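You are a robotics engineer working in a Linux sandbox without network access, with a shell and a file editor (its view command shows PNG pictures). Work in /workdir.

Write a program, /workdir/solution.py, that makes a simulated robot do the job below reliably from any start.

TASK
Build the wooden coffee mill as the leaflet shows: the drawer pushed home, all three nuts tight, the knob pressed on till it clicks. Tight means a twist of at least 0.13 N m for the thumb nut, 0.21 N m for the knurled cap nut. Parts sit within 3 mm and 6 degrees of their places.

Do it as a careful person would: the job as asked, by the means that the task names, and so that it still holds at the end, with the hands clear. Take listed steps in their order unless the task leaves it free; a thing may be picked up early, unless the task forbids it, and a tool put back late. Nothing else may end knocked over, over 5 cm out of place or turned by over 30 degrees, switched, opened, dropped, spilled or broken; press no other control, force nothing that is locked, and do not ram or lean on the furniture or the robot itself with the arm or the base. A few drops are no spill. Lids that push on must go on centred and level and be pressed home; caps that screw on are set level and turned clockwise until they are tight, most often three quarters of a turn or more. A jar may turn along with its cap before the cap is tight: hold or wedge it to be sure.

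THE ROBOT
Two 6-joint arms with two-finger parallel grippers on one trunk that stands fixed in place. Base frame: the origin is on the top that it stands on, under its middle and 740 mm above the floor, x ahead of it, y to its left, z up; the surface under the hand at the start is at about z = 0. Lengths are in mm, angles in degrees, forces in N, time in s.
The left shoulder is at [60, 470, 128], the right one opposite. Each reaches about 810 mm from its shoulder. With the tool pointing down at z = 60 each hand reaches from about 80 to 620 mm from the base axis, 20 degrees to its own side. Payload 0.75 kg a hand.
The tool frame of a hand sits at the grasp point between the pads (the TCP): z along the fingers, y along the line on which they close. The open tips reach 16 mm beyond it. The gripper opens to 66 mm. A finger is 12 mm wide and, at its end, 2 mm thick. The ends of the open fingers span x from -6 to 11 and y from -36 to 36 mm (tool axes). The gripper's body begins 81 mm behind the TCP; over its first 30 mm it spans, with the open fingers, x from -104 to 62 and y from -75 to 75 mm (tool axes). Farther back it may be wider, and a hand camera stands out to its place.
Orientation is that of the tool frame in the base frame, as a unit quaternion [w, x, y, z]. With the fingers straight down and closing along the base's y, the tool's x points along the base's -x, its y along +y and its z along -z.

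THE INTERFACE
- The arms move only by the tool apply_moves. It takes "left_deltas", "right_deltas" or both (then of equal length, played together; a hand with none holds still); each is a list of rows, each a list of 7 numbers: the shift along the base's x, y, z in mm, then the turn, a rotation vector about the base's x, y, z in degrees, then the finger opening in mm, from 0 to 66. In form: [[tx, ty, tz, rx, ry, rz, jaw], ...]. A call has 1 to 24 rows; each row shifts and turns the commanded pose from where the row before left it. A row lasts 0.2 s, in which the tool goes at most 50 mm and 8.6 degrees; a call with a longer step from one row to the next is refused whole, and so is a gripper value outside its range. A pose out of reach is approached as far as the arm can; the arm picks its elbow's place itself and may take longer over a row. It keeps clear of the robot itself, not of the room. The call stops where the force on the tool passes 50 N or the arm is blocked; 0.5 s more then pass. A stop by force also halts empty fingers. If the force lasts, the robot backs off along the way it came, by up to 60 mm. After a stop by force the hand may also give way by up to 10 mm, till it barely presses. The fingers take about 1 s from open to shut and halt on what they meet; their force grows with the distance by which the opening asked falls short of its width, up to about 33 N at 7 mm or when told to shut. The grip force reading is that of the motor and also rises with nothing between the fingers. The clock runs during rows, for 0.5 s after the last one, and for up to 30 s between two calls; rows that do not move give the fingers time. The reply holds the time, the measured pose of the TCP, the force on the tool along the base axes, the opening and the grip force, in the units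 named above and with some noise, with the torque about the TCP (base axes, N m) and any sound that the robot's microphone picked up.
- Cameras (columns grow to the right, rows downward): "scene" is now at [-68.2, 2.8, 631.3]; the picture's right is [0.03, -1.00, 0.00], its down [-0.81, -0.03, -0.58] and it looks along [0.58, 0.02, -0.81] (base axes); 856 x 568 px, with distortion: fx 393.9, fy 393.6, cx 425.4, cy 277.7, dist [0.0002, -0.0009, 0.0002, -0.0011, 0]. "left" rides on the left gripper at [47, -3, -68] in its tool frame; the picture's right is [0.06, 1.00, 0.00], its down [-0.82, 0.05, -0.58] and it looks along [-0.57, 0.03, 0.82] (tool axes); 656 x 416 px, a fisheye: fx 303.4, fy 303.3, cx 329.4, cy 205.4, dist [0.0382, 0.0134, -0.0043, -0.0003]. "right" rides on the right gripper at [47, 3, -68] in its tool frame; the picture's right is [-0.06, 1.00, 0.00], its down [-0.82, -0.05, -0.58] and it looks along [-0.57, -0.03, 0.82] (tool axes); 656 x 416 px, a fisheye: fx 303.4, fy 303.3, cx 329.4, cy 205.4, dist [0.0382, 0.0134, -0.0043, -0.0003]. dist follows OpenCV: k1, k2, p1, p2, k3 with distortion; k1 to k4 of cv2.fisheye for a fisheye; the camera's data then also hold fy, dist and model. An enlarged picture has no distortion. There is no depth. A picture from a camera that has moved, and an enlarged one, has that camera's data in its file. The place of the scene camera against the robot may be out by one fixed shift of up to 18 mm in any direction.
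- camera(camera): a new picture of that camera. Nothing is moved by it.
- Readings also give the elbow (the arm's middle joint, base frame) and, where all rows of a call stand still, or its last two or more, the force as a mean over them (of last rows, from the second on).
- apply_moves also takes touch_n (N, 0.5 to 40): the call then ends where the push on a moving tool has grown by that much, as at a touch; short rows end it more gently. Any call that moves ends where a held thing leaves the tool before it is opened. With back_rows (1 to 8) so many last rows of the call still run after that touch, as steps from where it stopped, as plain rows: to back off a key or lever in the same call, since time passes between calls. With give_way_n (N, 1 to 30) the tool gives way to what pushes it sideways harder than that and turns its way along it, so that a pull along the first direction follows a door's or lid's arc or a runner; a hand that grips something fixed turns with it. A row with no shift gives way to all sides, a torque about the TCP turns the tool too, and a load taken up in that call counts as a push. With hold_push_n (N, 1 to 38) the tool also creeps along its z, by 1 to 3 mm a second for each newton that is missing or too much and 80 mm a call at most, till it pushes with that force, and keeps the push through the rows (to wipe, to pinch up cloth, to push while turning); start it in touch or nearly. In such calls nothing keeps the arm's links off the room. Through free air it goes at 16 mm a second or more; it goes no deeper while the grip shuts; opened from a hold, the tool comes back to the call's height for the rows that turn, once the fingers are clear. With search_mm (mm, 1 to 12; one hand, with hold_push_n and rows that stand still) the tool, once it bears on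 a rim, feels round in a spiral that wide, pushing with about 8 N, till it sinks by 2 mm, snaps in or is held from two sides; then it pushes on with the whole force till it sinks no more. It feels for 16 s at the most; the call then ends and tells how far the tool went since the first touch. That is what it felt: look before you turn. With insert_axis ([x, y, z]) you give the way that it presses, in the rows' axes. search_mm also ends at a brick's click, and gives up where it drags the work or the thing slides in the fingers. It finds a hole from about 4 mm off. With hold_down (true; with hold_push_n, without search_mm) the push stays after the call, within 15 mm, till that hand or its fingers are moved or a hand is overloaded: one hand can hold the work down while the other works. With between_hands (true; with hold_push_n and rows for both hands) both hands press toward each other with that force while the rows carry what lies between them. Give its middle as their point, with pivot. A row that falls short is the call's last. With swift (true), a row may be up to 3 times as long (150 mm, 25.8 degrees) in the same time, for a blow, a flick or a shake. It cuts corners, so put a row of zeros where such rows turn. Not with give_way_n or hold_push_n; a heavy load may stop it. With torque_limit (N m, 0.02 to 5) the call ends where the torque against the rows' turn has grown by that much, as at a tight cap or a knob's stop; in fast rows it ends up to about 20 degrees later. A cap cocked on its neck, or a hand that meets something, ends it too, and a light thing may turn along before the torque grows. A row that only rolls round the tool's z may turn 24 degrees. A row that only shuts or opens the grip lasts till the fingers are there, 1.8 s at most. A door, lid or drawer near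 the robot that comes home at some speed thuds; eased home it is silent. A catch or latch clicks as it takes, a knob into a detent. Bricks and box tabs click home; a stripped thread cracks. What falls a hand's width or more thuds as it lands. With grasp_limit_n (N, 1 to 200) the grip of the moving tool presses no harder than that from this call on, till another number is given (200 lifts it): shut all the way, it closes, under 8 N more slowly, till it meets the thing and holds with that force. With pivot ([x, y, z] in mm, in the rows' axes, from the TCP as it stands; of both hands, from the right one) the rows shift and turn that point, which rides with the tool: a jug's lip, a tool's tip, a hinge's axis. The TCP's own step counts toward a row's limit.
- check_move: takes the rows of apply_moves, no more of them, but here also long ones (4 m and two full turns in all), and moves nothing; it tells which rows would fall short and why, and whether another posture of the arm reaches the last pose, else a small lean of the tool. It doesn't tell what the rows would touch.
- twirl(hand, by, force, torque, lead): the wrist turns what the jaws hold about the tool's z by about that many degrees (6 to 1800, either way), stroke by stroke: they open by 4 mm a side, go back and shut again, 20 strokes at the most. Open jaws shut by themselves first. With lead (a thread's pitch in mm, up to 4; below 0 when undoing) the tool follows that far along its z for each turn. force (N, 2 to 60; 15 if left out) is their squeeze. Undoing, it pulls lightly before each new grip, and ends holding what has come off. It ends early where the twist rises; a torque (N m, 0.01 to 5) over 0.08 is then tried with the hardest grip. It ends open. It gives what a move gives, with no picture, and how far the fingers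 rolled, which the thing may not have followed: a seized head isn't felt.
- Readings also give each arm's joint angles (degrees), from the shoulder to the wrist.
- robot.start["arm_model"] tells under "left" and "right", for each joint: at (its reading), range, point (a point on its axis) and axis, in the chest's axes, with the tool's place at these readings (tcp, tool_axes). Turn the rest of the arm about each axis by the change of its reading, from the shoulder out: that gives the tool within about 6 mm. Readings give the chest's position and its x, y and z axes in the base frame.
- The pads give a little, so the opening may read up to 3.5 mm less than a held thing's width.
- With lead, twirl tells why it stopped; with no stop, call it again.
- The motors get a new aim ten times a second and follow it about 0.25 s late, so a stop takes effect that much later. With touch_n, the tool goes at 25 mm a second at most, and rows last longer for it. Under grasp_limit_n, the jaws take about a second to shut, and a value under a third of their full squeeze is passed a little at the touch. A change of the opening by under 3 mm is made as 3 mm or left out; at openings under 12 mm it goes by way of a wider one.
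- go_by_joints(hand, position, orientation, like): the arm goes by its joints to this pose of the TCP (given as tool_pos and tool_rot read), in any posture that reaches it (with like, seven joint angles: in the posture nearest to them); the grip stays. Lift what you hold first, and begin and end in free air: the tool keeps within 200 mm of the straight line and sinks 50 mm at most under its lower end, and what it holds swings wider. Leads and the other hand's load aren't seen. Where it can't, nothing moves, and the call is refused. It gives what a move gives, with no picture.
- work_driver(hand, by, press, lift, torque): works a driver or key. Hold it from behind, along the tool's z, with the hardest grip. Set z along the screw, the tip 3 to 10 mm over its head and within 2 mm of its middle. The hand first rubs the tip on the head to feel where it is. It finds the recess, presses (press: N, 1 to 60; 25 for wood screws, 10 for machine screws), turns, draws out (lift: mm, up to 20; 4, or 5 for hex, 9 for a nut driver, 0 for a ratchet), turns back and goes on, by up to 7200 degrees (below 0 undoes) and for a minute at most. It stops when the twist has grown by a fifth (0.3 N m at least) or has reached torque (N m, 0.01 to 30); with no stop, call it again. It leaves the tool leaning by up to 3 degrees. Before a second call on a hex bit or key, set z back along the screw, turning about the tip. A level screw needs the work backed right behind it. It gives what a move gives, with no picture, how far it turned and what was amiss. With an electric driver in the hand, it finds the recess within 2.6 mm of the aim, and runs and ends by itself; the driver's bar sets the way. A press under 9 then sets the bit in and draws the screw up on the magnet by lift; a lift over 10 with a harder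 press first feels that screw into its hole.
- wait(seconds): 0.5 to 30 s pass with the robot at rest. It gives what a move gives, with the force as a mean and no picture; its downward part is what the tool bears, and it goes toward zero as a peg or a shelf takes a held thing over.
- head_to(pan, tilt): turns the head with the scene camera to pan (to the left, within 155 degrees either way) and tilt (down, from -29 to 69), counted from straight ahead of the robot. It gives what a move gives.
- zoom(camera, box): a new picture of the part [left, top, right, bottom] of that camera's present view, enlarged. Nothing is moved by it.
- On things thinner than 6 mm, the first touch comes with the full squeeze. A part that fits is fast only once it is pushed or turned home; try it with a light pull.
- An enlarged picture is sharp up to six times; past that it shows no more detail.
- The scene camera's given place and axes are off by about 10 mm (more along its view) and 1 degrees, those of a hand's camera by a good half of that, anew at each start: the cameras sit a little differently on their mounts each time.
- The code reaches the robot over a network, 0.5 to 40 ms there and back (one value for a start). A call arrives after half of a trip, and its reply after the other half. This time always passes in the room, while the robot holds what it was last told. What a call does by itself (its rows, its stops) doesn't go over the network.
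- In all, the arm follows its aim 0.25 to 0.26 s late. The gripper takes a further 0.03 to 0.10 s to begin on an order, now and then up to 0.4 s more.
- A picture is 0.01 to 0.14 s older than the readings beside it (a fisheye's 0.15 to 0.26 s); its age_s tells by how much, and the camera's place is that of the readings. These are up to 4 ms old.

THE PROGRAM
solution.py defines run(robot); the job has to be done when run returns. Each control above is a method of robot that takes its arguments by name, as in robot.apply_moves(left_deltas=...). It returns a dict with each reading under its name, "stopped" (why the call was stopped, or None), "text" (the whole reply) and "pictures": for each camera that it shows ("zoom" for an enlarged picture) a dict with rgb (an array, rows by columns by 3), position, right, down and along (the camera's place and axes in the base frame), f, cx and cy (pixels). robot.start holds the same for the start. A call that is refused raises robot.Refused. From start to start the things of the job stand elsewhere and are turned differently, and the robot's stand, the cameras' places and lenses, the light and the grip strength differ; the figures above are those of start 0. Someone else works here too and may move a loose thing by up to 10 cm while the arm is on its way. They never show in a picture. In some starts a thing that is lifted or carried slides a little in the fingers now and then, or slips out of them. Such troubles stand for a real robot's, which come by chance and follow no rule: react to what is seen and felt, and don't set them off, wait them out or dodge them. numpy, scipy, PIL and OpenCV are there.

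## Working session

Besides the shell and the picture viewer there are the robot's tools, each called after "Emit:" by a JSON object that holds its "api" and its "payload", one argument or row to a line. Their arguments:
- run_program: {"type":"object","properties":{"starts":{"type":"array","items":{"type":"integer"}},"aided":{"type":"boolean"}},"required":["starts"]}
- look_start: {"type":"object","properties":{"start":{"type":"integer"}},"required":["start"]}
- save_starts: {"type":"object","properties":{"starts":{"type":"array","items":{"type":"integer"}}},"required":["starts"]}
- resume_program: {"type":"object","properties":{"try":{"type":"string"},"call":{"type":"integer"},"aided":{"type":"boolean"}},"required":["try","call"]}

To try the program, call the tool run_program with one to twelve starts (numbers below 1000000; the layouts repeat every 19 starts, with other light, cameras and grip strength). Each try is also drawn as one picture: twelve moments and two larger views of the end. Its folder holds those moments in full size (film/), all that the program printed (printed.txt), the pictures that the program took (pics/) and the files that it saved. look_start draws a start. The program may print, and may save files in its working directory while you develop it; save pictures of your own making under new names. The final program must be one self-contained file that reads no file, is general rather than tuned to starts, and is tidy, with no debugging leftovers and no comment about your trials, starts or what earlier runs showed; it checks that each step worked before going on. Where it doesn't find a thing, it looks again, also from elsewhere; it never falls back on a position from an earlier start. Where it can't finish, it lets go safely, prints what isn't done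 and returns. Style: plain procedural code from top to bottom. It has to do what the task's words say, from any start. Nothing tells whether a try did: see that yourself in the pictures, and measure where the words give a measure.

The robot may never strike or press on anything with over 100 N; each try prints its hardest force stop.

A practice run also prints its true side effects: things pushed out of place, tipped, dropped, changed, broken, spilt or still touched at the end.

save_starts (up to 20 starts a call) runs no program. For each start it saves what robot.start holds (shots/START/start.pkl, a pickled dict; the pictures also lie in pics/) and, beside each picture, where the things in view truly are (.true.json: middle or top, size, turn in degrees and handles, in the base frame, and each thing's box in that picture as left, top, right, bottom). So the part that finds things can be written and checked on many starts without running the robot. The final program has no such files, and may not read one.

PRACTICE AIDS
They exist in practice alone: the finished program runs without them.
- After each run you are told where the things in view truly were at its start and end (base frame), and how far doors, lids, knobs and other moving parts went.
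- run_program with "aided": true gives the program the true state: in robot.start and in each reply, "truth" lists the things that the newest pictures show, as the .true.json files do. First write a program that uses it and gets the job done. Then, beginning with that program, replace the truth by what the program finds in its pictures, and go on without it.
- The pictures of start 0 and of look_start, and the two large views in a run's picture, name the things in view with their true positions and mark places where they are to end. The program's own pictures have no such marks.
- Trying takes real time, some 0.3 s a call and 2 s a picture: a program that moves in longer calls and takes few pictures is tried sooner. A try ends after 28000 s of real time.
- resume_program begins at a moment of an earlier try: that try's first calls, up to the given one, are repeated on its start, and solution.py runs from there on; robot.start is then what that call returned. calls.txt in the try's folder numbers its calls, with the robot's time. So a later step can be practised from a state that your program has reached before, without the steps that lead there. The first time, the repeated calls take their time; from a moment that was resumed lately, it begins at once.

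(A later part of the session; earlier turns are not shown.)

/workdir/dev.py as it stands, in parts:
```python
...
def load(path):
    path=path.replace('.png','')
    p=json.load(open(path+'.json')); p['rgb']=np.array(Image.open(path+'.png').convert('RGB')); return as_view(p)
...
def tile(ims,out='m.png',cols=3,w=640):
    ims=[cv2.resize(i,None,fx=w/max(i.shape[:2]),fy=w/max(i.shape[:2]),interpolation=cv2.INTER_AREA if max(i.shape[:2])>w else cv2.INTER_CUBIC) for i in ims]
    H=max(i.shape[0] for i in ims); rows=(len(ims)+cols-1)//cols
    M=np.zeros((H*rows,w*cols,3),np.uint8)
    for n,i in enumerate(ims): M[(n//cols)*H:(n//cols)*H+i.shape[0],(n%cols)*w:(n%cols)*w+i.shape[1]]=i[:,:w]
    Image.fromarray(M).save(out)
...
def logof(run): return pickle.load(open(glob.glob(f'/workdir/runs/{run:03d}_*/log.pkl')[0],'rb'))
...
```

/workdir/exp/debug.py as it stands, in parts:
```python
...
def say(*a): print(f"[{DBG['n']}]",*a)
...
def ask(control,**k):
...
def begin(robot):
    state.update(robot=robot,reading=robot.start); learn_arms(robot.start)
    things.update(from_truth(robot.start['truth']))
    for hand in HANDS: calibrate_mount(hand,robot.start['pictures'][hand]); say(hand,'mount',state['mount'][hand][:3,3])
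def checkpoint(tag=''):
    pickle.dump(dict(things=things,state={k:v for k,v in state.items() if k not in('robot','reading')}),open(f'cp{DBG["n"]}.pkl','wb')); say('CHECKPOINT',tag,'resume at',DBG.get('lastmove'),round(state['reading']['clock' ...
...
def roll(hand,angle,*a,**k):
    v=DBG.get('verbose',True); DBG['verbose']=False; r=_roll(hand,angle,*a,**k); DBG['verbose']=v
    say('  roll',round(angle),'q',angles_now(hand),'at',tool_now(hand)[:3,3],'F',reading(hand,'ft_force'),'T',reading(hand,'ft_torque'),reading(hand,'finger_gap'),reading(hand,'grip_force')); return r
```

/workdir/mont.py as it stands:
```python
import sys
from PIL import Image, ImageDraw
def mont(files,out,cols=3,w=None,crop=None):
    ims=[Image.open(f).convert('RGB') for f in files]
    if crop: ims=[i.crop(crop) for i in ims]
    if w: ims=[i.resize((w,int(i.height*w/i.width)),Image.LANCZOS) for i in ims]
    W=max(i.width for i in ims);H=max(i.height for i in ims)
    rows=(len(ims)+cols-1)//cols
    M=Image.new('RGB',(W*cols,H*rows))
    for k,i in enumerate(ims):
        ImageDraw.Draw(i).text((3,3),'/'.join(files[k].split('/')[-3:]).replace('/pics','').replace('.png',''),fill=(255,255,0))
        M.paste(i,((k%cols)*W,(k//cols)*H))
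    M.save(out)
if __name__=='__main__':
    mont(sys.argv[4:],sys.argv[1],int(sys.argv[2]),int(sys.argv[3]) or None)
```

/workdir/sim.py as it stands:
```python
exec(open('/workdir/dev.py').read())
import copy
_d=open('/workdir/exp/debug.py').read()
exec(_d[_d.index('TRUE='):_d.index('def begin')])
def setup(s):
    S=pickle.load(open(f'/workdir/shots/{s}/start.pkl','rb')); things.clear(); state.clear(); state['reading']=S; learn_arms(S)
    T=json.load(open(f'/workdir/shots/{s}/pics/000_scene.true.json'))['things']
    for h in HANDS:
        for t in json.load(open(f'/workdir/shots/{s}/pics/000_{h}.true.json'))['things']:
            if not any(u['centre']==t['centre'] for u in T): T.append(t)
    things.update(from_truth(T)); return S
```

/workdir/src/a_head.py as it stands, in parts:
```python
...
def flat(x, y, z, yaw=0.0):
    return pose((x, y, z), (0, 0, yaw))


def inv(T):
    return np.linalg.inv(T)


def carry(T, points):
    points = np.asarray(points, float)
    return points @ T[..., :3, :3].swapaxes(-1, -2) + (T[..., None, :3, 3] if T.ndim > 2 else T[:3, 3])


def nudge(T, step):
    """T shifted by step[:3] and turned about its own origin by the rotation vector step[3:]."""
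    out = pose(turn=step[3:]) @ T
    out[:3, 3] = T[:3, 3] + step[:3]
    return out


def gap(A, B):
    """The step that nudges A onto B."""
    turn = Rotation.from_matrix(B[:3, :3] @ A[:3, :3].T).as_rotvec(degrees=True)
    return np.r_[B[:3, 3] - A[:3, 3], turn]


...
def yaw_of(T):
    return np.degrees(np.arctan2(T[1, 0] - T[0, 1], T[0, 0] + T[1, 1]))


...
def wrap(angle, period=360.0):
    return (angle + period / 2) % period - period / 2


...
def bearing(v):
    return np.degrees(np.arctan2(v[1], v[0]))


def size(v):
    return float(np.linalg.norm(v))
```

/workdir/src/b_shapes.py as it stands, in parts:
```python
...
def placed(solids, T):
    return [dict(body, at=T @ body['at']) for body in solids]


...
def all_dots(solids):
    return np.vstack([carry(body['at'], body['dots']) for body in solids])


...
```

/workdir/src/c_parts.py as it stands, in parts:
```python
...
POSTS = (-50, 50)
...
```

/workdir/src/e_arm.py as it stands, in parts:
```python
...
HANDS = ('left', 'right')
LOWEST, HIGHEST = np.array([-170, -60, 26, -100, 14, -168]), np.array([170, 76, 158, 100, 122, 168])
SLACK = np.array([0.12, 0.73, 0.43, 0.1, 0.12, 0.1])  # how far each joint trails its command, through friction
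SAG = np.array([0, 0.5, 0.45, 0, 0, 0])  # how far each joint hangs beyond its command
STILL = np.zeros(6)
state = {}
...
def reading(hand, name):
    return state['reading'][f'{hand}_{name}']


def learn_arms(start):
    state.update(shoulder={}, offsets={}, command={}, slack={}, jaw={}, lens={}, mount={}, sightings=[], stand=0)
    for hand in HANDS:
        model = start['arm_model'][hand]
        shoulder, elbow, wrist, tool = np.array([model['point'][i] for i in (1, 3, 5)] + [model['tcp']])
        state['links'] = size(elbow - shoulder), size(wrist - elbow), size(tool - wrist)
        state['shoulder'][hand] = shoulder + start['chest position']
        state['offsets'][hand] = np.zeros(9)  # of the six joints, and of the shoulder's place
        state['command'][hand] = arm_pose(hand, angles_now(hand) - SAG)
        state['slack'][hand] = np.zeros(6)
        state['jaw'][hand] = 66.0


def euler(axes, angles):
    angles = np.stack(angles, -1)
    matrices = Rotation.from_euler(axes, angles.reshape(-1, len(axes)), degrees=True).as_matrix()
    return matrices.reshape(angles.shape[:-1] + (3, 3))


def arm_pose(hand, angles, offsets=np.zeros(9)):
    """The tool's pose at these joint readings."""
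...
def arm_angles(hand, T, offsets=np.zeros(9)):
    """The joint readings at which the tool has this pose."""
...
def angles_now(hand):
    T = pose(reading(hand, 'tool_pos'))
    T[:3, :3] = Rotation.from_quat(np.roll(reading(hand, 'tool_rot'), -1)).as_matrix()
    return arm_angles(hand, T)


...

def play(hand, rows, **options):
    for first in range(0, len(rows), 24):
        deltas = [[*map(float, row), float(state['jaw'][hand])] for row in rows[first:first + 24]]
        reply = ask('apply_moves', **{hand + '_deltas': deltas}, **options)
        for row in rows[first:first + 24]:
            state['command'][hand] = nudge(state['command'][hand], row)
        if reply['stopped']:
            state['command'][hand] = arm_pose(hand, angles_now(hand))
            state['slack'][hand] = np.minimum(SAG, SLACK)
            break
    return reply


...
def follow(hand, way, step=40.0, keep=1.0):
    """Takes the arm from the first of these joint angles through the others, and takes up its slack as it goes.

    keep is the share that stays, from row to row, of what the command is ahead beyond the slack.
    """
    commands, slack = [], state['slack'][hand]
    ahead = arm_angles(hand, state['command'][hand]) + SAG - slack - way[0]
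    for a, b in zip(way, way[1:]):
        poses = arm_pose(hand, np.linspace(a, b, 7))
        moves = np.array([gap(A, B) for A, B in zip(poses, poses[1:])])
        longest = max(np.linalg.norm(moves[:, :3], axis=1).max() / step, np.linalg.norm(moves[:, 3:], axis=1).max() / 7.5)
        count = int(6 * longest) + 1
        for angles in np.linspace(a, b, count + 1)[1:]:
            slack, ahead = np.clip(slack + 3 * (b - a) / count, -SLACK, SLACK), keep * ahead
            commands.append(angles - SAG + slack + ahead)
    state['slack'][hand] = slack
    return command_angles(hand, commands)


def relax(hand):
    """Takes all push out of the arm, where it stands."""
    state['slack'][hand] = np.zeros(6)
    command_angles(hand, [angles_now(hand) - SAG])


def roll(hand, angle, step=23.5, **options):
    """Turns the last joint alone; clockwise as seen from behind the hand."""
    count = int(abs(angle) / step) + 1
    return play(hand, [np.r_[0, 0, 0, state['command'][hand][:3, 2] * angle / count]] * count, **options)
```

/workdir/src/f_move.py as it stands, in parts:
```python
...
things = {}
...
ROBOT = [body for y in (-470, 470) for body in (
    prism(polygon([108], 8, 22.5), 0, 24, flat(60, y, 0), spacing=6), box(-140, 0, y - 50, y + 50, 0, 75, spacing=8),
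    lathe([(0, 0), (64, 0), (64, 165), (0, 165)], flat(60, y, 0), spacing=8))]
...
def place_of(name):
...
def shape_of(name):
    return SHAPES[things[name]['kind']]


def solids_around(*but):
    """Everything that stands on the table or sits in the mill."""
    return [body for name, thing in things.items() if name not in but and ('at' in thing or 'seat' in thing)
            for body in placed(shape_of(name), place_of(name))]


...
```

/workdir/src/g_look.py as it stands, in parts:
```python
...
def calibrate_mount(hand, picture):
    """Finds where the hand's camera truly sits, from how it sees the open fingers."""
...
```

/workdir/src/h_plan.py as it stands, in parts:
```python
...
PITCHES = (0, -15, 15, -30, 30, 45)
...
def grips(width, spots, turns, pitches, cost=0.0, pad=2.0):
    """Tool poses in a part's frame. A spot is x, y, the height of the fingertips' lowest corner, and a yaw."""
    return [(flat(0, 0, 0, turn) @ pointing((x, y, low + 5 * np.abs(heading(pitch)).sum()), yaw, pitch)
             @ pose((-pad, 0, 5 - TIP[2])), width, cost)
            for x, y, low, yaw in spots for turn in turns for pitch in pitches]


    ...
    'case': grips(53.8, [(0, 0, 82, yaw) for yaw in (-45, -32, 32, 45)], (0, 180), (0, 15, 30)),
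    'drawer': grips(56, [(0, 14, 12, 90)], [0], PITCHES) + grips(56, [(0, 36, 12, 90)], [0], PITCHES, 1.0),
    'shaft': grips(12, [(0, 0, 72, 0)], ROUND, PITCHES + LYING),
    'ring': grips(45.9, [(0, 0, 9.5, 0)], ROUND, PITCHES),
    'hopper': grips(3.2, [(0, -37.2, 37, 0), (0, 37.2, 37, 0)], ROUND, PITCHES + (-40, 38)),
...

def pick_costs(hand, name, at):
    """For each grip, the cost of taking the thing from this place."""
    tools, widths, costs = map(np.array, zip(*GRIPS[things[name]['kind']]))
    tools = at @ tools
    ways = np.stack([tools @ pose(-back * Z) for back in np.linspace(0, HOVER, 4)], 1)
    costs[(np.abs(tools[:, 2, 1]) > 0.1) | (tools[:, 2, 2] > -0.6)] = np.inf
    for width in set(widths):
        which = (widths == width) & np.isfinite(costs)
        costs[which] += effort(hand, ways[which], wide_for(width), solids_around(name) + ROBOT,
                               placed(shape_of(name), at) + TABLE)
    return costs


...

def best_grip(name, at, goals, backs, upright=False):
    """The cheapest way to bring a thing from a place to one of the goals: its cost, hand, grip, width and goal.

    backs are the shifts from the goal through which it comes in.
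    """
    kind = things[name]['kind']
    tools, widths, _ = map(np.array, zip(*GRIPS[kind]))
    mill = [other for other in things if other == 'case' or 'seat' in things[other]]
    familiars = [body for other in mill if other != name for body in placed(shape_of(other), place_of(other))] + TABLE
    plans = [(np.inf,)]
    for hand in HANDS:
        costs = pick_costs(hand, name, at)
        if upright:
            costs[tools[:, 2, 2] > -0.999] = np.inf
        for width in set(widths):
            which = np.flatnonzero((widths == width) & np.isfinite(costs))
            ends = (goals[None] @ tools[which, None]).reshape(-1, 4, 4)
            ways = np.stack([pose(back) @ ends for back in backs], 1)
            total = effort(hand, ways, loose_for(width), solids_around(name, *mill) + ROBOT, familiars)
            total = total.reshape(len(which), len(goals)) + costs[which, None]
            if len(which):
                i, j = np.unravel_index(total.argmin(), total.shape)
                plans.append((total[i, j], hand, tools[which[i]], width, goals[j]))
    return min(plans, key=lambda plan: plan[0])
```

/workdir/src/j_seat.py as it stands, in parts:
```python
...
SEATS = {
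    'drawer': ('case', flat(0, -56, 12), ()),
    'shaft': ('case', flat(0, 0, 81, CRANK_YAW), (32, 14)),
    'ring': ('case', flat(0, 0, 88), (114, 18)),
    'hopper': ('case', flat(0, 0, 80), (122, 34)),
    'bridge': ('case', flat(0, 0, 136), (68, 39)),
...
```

```bash
cd /workdir && ls shots | tr '\n' ' '; cat > an16.py <<'E'
exec(open('sim.py').read())
for s in (2,3,4):
    S=setup(s); calls=pickle.load(open(f'runs/020_start{s}/log.pkl','rb'))['calls']
    cmd={h:arm_pose(h,angles_now(h)-SAG) for h in HANDS}; R=[]
    for n,control,k,r in calls:
        if control!='apply_moves': continue
        state['reading']=r
        for h in HANDS:
            if h+'_deltas' in k:
                for row in k[h+'_deltas']: cmd[h]=nudge(cmd[h],np.array(row[:6]))
                q=angles_now(h); T=arm_pose(h,q)
                J=np.array([gap(T,arm_pose(h,q+.01*e))/.01 for e in np.eye(6)])
                tau=J[:,:3]@r[h+'_ft_force']*57.3/1000+J[:,3:]@r[h+'_ft_torque']
                a=np.sin(np.radians([q[1],q[1]+q[2],q[1]+q[2]+q[4]]))
                R.append(np.r_[tau,arm_angles(h,cmd[h])-q,a])
    R=np.array(R)
    for j in range(6):
        cols=[R[:,6+j]]+[R[:,12+i] for i in {1:(0,1,2),2:(1,2),4:(2,)}.get(j,())]
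        A=np.array(cols).T; x=np.linalg.lstsq(A,R[:,j],rcond=None)[0]
        print(s,j,'Nm/deg %.3f'%x[0],'sag coef',x[1:]/x[0],'res %.3f of %.3f'%(np.std(R[:,j]-A@x),np.std(R[:,j])))
E
python3 an16.py
```

```text
0 1 10 11 12 13 14 15 16 17 18 2 3 4 5 6 7 8 9 2 0 Nm/deg -0.445 sag coef [] res 0.230 of 0.244
2 1 Nm/deg -0.320 sag coef [ -4.44   0.96 -22.16] res 0.896 of 1.142
2 2 Nm/deg -2.559 sag coef [0.53 1.82] res 1.749 of 2.285
2 3 Nm/deg -0.638 sag coef [] res 0.152 of 0.199
2 4 Nm/deg 0.432 sag coef [-6.59] res 1.337 of 1.365
2 5 Nm/deg -0.007 sag coef [] res 0.025 of 0.025
3 0 Nm/deg 0.424 sag coef [] res 0.217 of 0.229
3 1 Nm/deg -0.278 sag coef [ -5.92   0.94 -24.95] res 0.867 of 1.113
3 2 Nm/deg -4.772 sag coef [0.39 1.65] res 1.455 of 2.367
3 3 Nm/deg -0.407 sag coef [] res 0.130 of 0.142
3 4 Nm/deg -0.630 sag coef [8.86] res 1.347 of 1.396
3 5 Nm/deg 0.005 sag coef [] res 0.019 of 0.019
4 0 Nm/deg -0.301 sag coef [] res 0.275 of 0.279
4 1 Nm/deg -0.412 sag coef [ -3.34   0.62 -14.57] res 0.857 of 1.090
4 2 Nm/deg -3.147 sag coef [0.63 1.74] res 1.604 of 2.337
4 3 Nm/deg -0.892 sag coef [] res 0.140 of 0.197
4 4 Nm/deg 0.452 sag coef [-8.02] res 1.270 of 1.316
4 5 Nm/deg 0.009 sag coef [] res 0.024 of 0.024
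```

Emit:
{"api": "save_starts", "payload": {
  "starts": [1007,1008,1009,1010,1011,1012,1013,1014,1015,1016,1017,1018,1019,1020,1021,1022,1023,1024,1025]
}}

```text
shots/1007: start.pkl, pics/000_scene.true.json, pics/000_right.true.json, pics/000_left.true.json
shots/1008: start.pkl, pics/000_scene.true.json, pics/000_right.true.json, pics/000_left.true.json
shots/1009: start.pkl, pics/000_scene.true.json, pics/000_right.true.json, pics/000_left.true.json
shots/1010: start.pkl, pics/000_scene.true.json, pics/000_right.true.json, pics/000_left.true.json
shots/1011: start.pkl, pics/000_scene.true.json, pics/000_right.true.json, pics/000_left.true.json
shots/1012: start.pkl, pics/000_scene.true.json, pics/000_right.true.json, pics/000_left.true.json
shots/1013: start.pkl, pics/000_scene.true.json, pics/000_right.true.json, pics/000_left.true.json
shots/1014: start.pkl, pics/000_scene.true.json, pics/000_right.true.json, pics/000_left.true.json
shots/1015: start.pkl, pics/000_scene.true.json, pics/000_right.true.json, pics/000_left.true.json
shots/1016: start.pkl, pics/000_scene.true.json, pics/000_right.true.json, pics/000_left.true.json
shots/1017: start.pkl, pics/000_scene.true.json, pics/000_right.true.json, pics/000_left.true.json
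shots/1018: start.pkl, pics/000_scene.true.json, pics/000_right.true.json, pics/000_left.true.json
shots/1019: start.pkl, pics/000_scene.true.json, pics/000_right.true.json, pics/000_left.true.json
shots/1020: start.pkl, pics/000_scene.true.json, pics/000_right.true.json, pics/000_left.true.json
shots/1021: start.pkl, pics/000_scene.true.json, pics/000_right.true.json, pics/000_left.true.json
shots/1022: start.pkl, pics/000_scene.true.json, pics/000_right.true.json, pics/000_left.true.json
shots/1023: start.pkl, pics/000_scene.true.json, pics/000_right.true.json, pics/000_left.true.json
shots/1024: start.pkl, pics/000_scene.true.json, pics/000_right.true.json, pics/000_left.true.json
shots/1025: start.pkl, pics/000_scene.true.json, pics/000_right.true.json, pics/000_left.true.json
```

```bash
cd /workdir && python3 - <<'E'
import json,numpy as np
def tr(s):
    T=[]
    for c in('scene','left','right'):
        for t in json.load(open(f'shots/{s}/pics/000_{c}.true.json'))['things']:
            if not any(u['centre']==t['centre'] for u in T): T.append(t)
    return T
for s in range(1007,1026):
    A,B=tr(s%19),tr(s); o=[]
    for b in B:
        c=[a for a in A if a['name']==b['name']]
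        if not c: o.append(b['name']+'?'); continue
        a=min(c,key=lambda a:np.hypot(*(np.array(a['centre'])-b['centre'])[:2]))
        d=np.array(b['centre'])-a['centre']; o.append(f"{int(d[0])},{int(d[1])},{int(b['yaw']-a['yaw'])}"+(f"T{b['tilt']}{b['name']}" if a['tilt']!=b['tilt'] else ''))
    print(s,s%19,len(B),' '.join(o))
E
```

```text
1007 0 15 0,0,0 0,0,0 0,0,0 0,0,0 0,0,0 0,-1,0 0,0,0 0,0,0 0,0,0 0,0,0 0,0,0 0,0,0 1,0,0 0,-1,0 0,0,0
1008 1 15 0,0,0 0,0,0 0,0,0 0,0,0 0,0,0 0,0,0 0,0,0 0,0,0 0,0,0 0,0,0 0,0,0 0,0,0 0,0,0 0,0,0 0,0,0
1009 2 15 0,0,0 0,0,0 0,0,0 0,0,0 0,0,0 0,0,0 0,0,0 0,0,0 0,0,0 0,0,0 0,0,0 0,0,0 0,0,0 0,0,0 0,0,0
1010 3 15 0,0,0 0,0,0 0,0,0 0,0,0 0,0,0 0,0,0 0,0,0 0,0,0 0,0,0 0,0,0 0,0,0 0,0,0 0,0,0 0,0,0 leaflet?
1011 4 15 0,0,0 0,0,0 0,0,0 0,0,0 0,0,0 0,0,0 0,0,0 0,0,0 0,0,0 0,0,0 0,0,0 0,0,0 0,0,0 0,0,0 0,0,0
1012 5 15 0,0,0 0,0,0 0,0,0 0,0,0 0,0,0 0,0,0 0,0,0 0,0,0 0,0,0 0,0,0 0,0,0 0,0,0 0,0,0 0,0,0 0,0,0
1013 6 15 0,0,0 0,0,0 0,0,0 0,0,0 0,0,0 0,0,0 0,0,0 0,0,0 0,0,0 0,0,0 0,0,0 0,0,0 0,0,0 0,0,0 0,0,0
1014 7 15 0,0,0 0,0,0 0,0,0 0,0,0 0,0,0 0,0,0 0,0,0 0,0,0 1,0,0 -1,0,0 0,1,0 0,0,0 0,0,0 0,0,0 0,0,0
1015 8 13 0,0,0 0,0,0 0,0,0 0,0,0 0,0,0 0,0,0 0,0,0 0,0,0 1,0,0 0,0,0 0,0,0 0,0,0 0,-1,0
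1016 9 15 0,0,0 0,0,0 0,0,0 0,0,0 0,0,0 0,0,0 0,0,0 0,0,0 0,0,0 0,0,0 0,0,0 0,0,0 0,0,0 0,0,0 0,0,0
1017 10 15 0,0,0 0,0,0 0,0,0 0,0,0 0,0,0 0,0,0 0,0,0 -1,0,0 0,0,0 0,0,0 0,0,0 -1,0,0 0,0,0 0,0,0 0,0,0
1018 11 14 0,0,0 0,0,0 0,0,0 0,0,0 0,0,0 0,0,0 0,0,0 0,0,0 0,0,0 0,0,0 0,0,0 0,0,0 0,0,0 0,0,0
1019 12 15 0,0,0 0,0,0 0,0,0 0,0,0 0,0,0 0,0,0 0,0,0 0,0,0 0,0,0 0,0,0 0,0,0 0,0,0 0,0,0 0,0,0 0,0,0
1020 13 15 0,0,0 0,0,0 0,0,0 0,0,0 0,0,0 0,0,0 0,0,0 0,0,0 0,0,0 0,0,0 0,0,0 0,0,0 0,0,0 0,0,0 0,0,0
1021 14 15 0,0,0 0,0,0 0,0,0 0,0,0 0,0,0 0,0,0 0,0,0 0,0,0 0,0,0 0,0,0 0,0,0 0,0,0 0,0,0 0,0,0 0,0,0
1022 15 15 0,0,0 0,0,0 0,0,0 0,0,0 0,0,0 0,0,0 0,0,0 0,0,0 0,0,0 0,0,0 0,0,0 0,0,0 0,0,0 0,0,0 0,0,0
1023 16 15 0,0,0 0,0,0 0,0,0 0,0,0 0,0,0 0,0,0 0,0,0 0,0,0 0,0,0 0,0,0 0,0,0 0,0,0 0,0,0 0,0,0 0,0,0
1024 17 15 0,0,0 0,0,0 0,0,0 0,0,0 0,0,0 0,0,0 0,0,0 0,0,0 0,0,0 0,0,0 0,0,0 0,0,0 0,0,0 0,0,0 0,0,0
1025 18 15 0,0,0 0,-1,0 0,0,0 1,0,0 0,0,0 0,0,0 0,-1,-1 0,0,0 0,0,0 0,0,0 0,0,0 0,0,0 0,0,0 0,0,0 0,0,0
```

```bash
cd /workdir && cat > an16.py <<'E'
exec(open('sim.py').read())
S=setup(2); R=[]
for run in (17,18):
    calls=logof(run)['calls']; prev={}
    for n,control,k,r in calls:
        if control!='apply_moves': continue
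        state['reading']=r
        for h in HANDS:
            if h+'_deltas' in k:
                q=angles_now(h); T=arm_pose(h,q)
                J=np.array([gap(T,arm_pose(h,q+.01*e))/.01 for e in np.eye(6)])
                tau=J[:,:3]@r[h+'_ft_force']*57.3/1000+J[:,3:]@r[h+'_ft_torque']
                if h in prev and not r['stopped']:
                    q0,tau0=prev[h]; C=arm_pose(h,q0)
                    for row in k[h+'_deltas']: C=nudge(C,np.array(row[:6]))
                    if np.abs(q-q0).max()<1.0: R.append(np.r_[tau-tau0,arm_angles(h,C)-q])
                prev[h]=q,tau
R=np.array(R); print(len(R))
for j in range(6):
    x=R[:,j]@R[:,6+j]/(R[:,6+j]@R[:,6+j]); print(j,'%.2f'%x,'res %.2f of %.2f'%(np.std(R[:,j]-x*R[:,6+j]),np.std(R[:,j])),'lead sd %.2f'%np.std(R[:,6+j]))
E
python3 an16.py
```

```text
88
0 -0.82 res 0.44 of 0.49 lead sd 0.26
1 -0.35 res 1.79 of 1.80 lead sd 0.56
2 -5.77 res 1.94 of 3.14 lead sd 0.43
3 -0.24 res 0.29 of 0.29 lead sd 0.20
4 1.27 res 1.82 of 1.84 lead sd 0.28
5 -0.01 res 0.05 of 0.05 lead sd 0.32
```

```bash
cd /workdir && cat > an16.py <<'E'
exec(open('sim.py').read())
S=setup(2); A=[];b=[];A2=[];b2=[]
for run in (17,18):
    calls=logof(run)['calls']; prev={}
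    for n,control,k,r in calls:
        if control!='apply_moves': continue
        state['reading']=r
        for h in HANDS:
            if h+'_deltas' in k:
                q=angles_now(h); T=arm_pose(h,q)
                J=np.array([gap(T,arm_pose(h,q+.01*e))/.01 for e in np.eye(6)])*([.0573]*3+[1]*3)
                W=np.r_[r[h+'_ft_force'],r[h+'_ft_torque']]
                if h in prev and not r['stopped']:
                    q0,W0=prev[h]; C=arm_pose(h,q0)
                    for row in k[h+'_deltas']: C=nudge(C,np.array(row[:6]))
                    if np.abs(q-q0).max()<1.0:
                        M=-np.linalg.inv(J)*(arm_angles(h,C)-q); A.append(M[:3]); b.append((W-W0)[:3]); A2.append(M[3:]); b2.append((W-W0)[3:])
                prev[h]=q,W
for A,b in((A,b),(A2,b2)):
    A=np.vstack(A); b=np.concatenate(b); x=np.linalg.lstsq(A,b,rcond=None)[0]; print(x,np.std(b-A@x),np.std(b))
E
python3 an16.py
```

```text
[ 1.16  1.59  2.6  -0.01 -1.38  0.05] 3.8443946471968253 6.431413905629773
[-0.07 -0.1   0.21  0.09  0.12 -0.02] 0.19475889867226265 0.21023227881017464
```

```bash
cd /workdir && cp -r src src_v4 && python3 - <<'E'
s=open('src/e_arm.py').read()
s=s.replace("""SLACK = np.array([0.12, 0.73, 0.43, 0.1, 0.12, 0.1])  # how far each joint trails its command, through friction
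SAG = np.array([0, 0.5, 0.45, 0, 0, 0])  # how far each joint hangs beyond its command
""","")
s=s.replace("""        state['command'][hand] = arm_pose(hand, angles_now(hand) - SAG)
        state['slack'][hand] = np.zeros(6)
        state['jaw'][hand] = 66.0
""","""        state['jaw'][hand] = 66.0
""")
s=s.replace('''def play(hand, rows, **options):''','''def stretch(angles):
    """How far the wrist is out from the shoulder."""
    return np.sin(np.radians([angles[1], angles[1] + angles[2]])) @ state['links'][:2]


def sag(angles):
    """How far each joint hangs beyond its command."""
    return np.array([0, max(stretch(angles) - 140, 0) / 310, 0.55, 0, 0, 0])


def friction(angles):
    """How far each joint trails its command."""
    return np.array([0.1, max(stretch(angles) - 40, 150) / 550, 0.45, 0.13, 0.14, 0.1])


def set_command(hand):
    """Gives the arm a known command under which it stays where it is."""
    angles = angles_now(hand)
    state['slack'][hand] = np.zeros(6)
    state['command'][hand] = T = arm_pose(hand, angles - sag(angles))
    try:
        ask('go_by_joints', hand=hand, position=T[:3, 3].tolist(), like=list(reading(hand, 'joint angles')),
            orientation=np.roll(Rotation.from_matrix(T[:3, :3]).as_quat(), 1).tolist())
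    except state['robot'].Refused:
        state['command'][hand] = arm_pose(hand, angles)


def play(hand, rows, **options):''')
s=s.replace("""            state['command'][hand] = arm_pose(hand, angles_now(hand))
            state['slack'][hand] = np.minimum(SAG, SLACK)
""","""            set_command(hand)
""")
s=s.replace("+ SAG - slack - way[0]","+ sag(way[0]) - slack - way[0]")
s=s.replace("""            slack, ahead = np.clip(slack + 3 * (b - a) / count, -SLACK, SLACK), keep * ahead
            commands.append(angles - SAG + slack + ahead)""","""            slack, ahead = np.clip(slack + 3 * (b - a) / count, -friction(angles), friction(angles)), keep * ahead
            commands.append(angles - sag(angles) + slack + ahead)""")
s=s.replace("[angles_now(hand) - SAG]","[angles_now(hand) - sag(angles_now(hand))]")
s=s.replace("angle / count]] * count, **options)","angle / count]] * count + [STILL], **options)")
open('src/e_arm.py','w').write(s)

s=open('src/h_plan.py').read()
s=s.replace("""    'drawer': grips(56, [(0, 14, 12, 90)], [0], PITCHES) + grips(56, [(0, 36, 12, 90)], [0], PITCHES, 1.0),
""","""    'drawer': grips(56, [(0, 14, 12, 90)], [0], PITCHES) + grips(56, [(0, 36, 12, 90)], [0], PITCHES, 1.0)
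    + grips(56, [(0, 36, 12, -90), (0, 70, 12, -90), (0, 70, 12, 90)], [0], PITCHES, 2.0),
""")
s=s.replace("def best_grip(name, at, goals, backs, upright=False):","def best_grip(name, at, goals, backs, suits=lambda grip: True):")
s=s.replace("""        costs = pick_costs(hand, name, at)
        if upright:
            costs[tools[:, 2, 2] > -0.999] = np.inf
""","""        costs = pick_costs(hand, name, at, suits)
""")
s=s.replace("def pick_costs(hand, name, at):","def pick_costs(hand, name, at, suits):")
s=s.replace("""    tools = at @ tools
    ways = np.stack([tools""","""    costs[[not suits(tool) for tool in tools]] = np.inf
    tools = at @ tools
    ways = np.stack([tools""")
open('src/h_plan.py','w').write(s)
s=open('exp/debug.py').read()
s=s.replace("    for hand in HANDS: calibrate_mount(","    for hand in HANDS: set_command(hand)\n    for hand in HANDS: calibrate_mount(")
s=s.replace("    for hand in HANDS: set_command(hand)\n    for hand in HANDS: calibrate_mount(hand,robot.start['pictures'][hand]); say(hand,'mount',state['mount'][hand][:3,3])","    for hand in HANDS: calibrate_mount(hand,robot.start['pictures'][hand]); say(hand,'mount',state['mount'][hand][:3,3])\n    for hand in HANDS: set_command(hand)")
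open('exp/debug.py','w').write(s)
E
cat > src/h_spots.py <<'E'
# ---------------------------------------------------------------- choosing places on the table

def loose_things():
    return [name for name, thing in things.items() if 'at' in thing and name != 'case']


def learn_table():
    """The table is only known to be there among the things and the robot's own feet."""
    dots = all_dots(solids_around() + ROBOT)
    state['table'] = cv2.convexHull(dots[dots[:, 2] < 30, :2].astype(np.float32))


def table_spots(margin):
    grid = [(x, y) for x in range(-450, 600, 15) for y in range(-390, 400, 15)]
    return np.array([(x, y, 0.0) for x, y in grid if cv2.pointPolygonTest(state['table'], (x, y), True) > margin])


def from_shoulders(points):
    """How far the points are from each of the shoulders, as seen from above."""
    return np.array([np.linalg.norm((points - state['shoulder'][hand])[..., :2], axis=-1) for hand in HANDS])


def beyond(value, easy, most):
    """A cost that begins where the value is no longer easy, and has no limit past the most."""
    return np.where(value < most, 4 * (np.maximum(value - easy, 0) / (most - easy)) ** 2, np.inf)


def skyline(solids):
    """The highest dot over each small patch of the table, as far as it may be in a hand's way."""
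    dots = all_dots(solids)
    dots = dots[np.argsort(-dots[:, 2])]
    dots = dots[dots[:, 2] < 330]
    return dots[np.unique(np.round(dots[:, :2] / 14), axis=0, return_index=True)[1]]


def outside(points, x, y0, y1):
    """How far points are from a rectangle that reaches this far to both sides of the y axis."""
    u, v = points[..., 0], points[..., 1]
    return np.hypot(np.maximum(np.abs(u) - x, 0), np.maximum(np.maximum(y0 - v, v - y1), 0))


def room_to_work(dots, goals):
    """How much room the dots leave for sliding the case to each of the goals, and for putting the drawer in there."""
    now = place_of('case')
    seen = carry(inv(goals), dots)
    room = outside(seen, 68, -64, 64) - 14 - 0.35 * dots[:, 2]
    if 'seat' not in things['drawer']:
        room = np.minimum(room, outside(seen, 29, -210, -56) - 20 - 0.45 * np.minimum(dots[:, 2], 130))
    steps = np.array([gap(now, goal) for goal in goals])
    for share in (0.2, 0.4, 0.6, 0.8):
        between = np.tile(now, (len(goals), 1, 1))
        between[:, :3, :3] = euler('Z', [yaw_of(now) + share * steps[:, 5]])
        between[:, :3, 3] += share * steps[:, :3]
        room = np.minimum(room, outside(carry(inv(between), dots), 68, -64, 64) - 10)
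    return room


def work_places():
    """Places for the case, the handiest first, each with the parts that would be in the way."""
    now = place_of('case')
    spots = table_spots(55)
    spots = spots[(np.linalg.norm(spots - now[:3, 3], axis=1) < 240) & (from_shoulders(spots).min(0) < 490)
                  & (from_shoulders(spots).max(0) < 700)]
    goals = np.array([flat(*spot[:2], 0, yaw_of(now) + turn) for spot in [now[:3, 3], *spots] for turn in range(-90, 91, 15)])
    far = from_shoulders(carry(goals, [(0, 0, 0), (POSTS[0], 0, 0), (POSTS[1], 0, 0), (0, -74, 0), (0, -154, 0)]))
    facing = np.array([wrap(bearing(goals[:, :3, 1].T) - bearing((goals[:, :3, 3] - 110 * goals[:, :3, 1]
                                                                  - state['shoulder'][hand]).T)) for hand in HANDS])
    fitting = {'cap nut': beyond(far[..., 0], 440, 492), 'thumb nut 1': beyond(far[..., 1], 455, 515),
               'thumb nut 2': beyond(far[..., 2], 455, 515), 'shaft': beyond(far[..., 0], 490, 640),
               'drawer': beyond(far[..., 3:].max(-1), 480, 545) + beyond(np.abs(facing), 120, 160)}
    shift, turn = np.linalg.norm(goals[:, :2, 3] - now[:2, 3], axis=1), np.abs(wrap(bearing(goals[:, :3, 0].T) - yaw_of(now)))
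    costs = (shift + turn > 1) * 2 + shift / 100 + turn / 45
    parts = [name for name in loose_things() if name in SEATS]
    for name in parts:
        relay = (from_shoulders(place_of(name)[:3, 3]) > (535 if 'nut' in name else 590)) * (6 if name == 'shaft' else 1.5)
        costs += (fitting.get(name, beyond(far[..., 0], 480, 600) / 2) + relay[:, None]).min(0)
    goals, costs = goals[np.isfinite(costs)], costs[np.isfinite(costs)]
    costs += beyond(-room_to_work(skyline(solids_around('case', *parts) + ROBOT), goals).min(1), -10, 5)
    rooms = {name: room_to_work(skyline(placed(shape_of(name), place_of(name))), goals).min(1) for name in parts}
    for name, room in rooms.items():
        costs += np.minimum(beyond(-room, -25, 0) / 4, 3) * (4 if name == 'shaft' else 1)
    return [(goals[i], [name for name in parts if rooms[name][i] <= 0]) for i in np.argsort(costs)[:40] if np.isfinite(costs[i])]


def free_spots(name):
    """Places with room to set this thing down, and a cost for how tight each is."""
    spots, dots = table_spots(25), skyline(solids_around(name) + ROBOT)
    own = all_dots(shape_of(name))
    radius = size(np.ptp(own, axis=0)[:2]) / 2
    room = (np.linalg.norm(spots[:, None, :2] - dots[:, :2], axis=-1) - 0.5 * np.minimum(dots[:, 2], 160)).min(1)
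    room = np.minimum(room, 20 + room_to_work(spots, state['work place'][None])[0]) - radius
    return spots, beyond(-room, -45, -15)
E
cat > an17.py <<'E'
exec(open('sim.py').read())
for s in range(19):
    setup(s); learn_table(); t=time.time(); P=work_places(); now=place_of('case')
    print(s,'now',now[:2,3].round(),round(yaw_of(now)),'%.1fs'%(time.time()-t),[(g[:2,3].round().tolist(),round(yaw_of(g)),from_shoulders(g[:3,3]).round().tolist(),b) for g,b in P[:2]])
E
python3 an17.py
```

```text
0 now [362. -84.] 114 1.5s [([150.0, -60.0], 84, [538.0, 420.0], []), ([165.0, -60.0], 84, [540.0, 423.0], [])]
1 now [301. -37.] -100 2.9s [([195.0, -30.0], -55, [518.0, 460.0], ['bridge', 'wheel']), ([180.0, -45.0], -55, [529.0, 442.0], ['bridge', 'wheel'])]
2 now [353.   4.] -104 2.3s [([315.0, 105.0], -164, [445.0, 629.0], []), ([330.0, 90.0], -149, [466.0, 621.0], [])]
3 now [258.  25.] -90 3.2s [([225.0, 60.0], 0, [442.0, 555.0], ['crank']), ([225.0, 45.0], 0, [456.0, 541.0], ['crank'])]
4 now [283.  98.] -109 2.8s [([210.0, -30.0], 161, [522.0, 465.0], []), ([195.0, -30.0], 176, [518.0, 460.0], [])]
5 now [253.  22.] -92 3.7s [([180.0, 45.0], -137, [442.0, 529.0], []), ([165.0, 30.0], -152, [452.0, 511.0], [])]
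6 now [310.  79.] -99 2.6s [([310.0, 79.0], -99, [464.0, 603.0], []), ([285.0, 75.0], -114, [455.0, 590.0], [])]
7 now [350. -44.] -98 2.3s [([255.0, -60.0], -68, [565.0, 454.0], []), ([240.0, -75.0], -68, [574.0, 434.0], [])]
8 now [ 10. 131.] 93 2.9s [([30.0, 180.0], 78, [292.0, 651.0], ['knob']), ([45.0, 180.0], 78, [290.0, 650.0], ['knob'])]
9 now [392.  51.] 171 1.5s [([195.0, 45.0], -159, [446.0, 532.0], ['collar', 'crank']), ([285.0, 90.0], -129, [441.0, 604.0], ['crank'])]
10 now [193. -47.] 76 3.8s [([165.0, -30.0], 61, [511.0, 452.0], []), ([150.0, -45.0], 61, [523.0, 434.0], [])]
11 now [219.  46.] -120 3.8s [([180.0, 45.0], -135, [442.0, 529.0], ['knob']), ([180.0, 30.0], -135, [456.0, 514.0], ['knob'])]
12 now [255.  41.] -100 3.5s [([195.0, 45.0], -25, [446.0, 532.0], []), ([210.0, 60.0], -25, [437.0, 551.0], [])]
13 now [ 351. -136.] -98 1.6s [([315.0, -150.0], -113, [670.0, 409.0], ['wheel']), ([345.0, -165.0], -113, [696.0, 417.0], ['wheel'])]
14 now [214.  66.] -75 3.7s [([225.0, 60.0], 0, [442.0, 555.0], ['wheel']), ([214.0, 66.0], 0, [432.0, 558.0], ['wheel'])]
15 now [234. -46.] -93 3.8s [([180.0, -45.0], -153, [529.0, 442.0], []), ([210.0, -45.0], -63, [536.0, 451.0], ['ring', 'collar'])]
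16 now [355.  43.] 166 2.0s [([150.0, -30.0], 91, [508.0, 449.0], ['cap nut']), ([180.0, -30.0], 121, [514.0, 456.0], ['cap nut'])]
17 now [345. -25.] 62 1.9s [([150.0, -45.0], 77, [523.0, 434.0], ['crank']), ([165.0, -45.0], 92, [526.0, 438.0], ['crank'])]
18 now [300.  10.] -99 3.0s [([180.0, 45.0], -129, [442.0, 529.0], ['bridge']), ([240.0, 60.0], 171, [448.0, 560.0], [])]
```

```bash
cd /workdir && sed -i 's|shift / 100 + turn / 45|shift / 70 + turn / 35|' src/h_spots.py
python3 mont.py m.png 3 640 shots/{1007,1008,1010,1012,1015,1016,1018,1021,1025}/pics/000_scene.png
```

```text
(no output)
```

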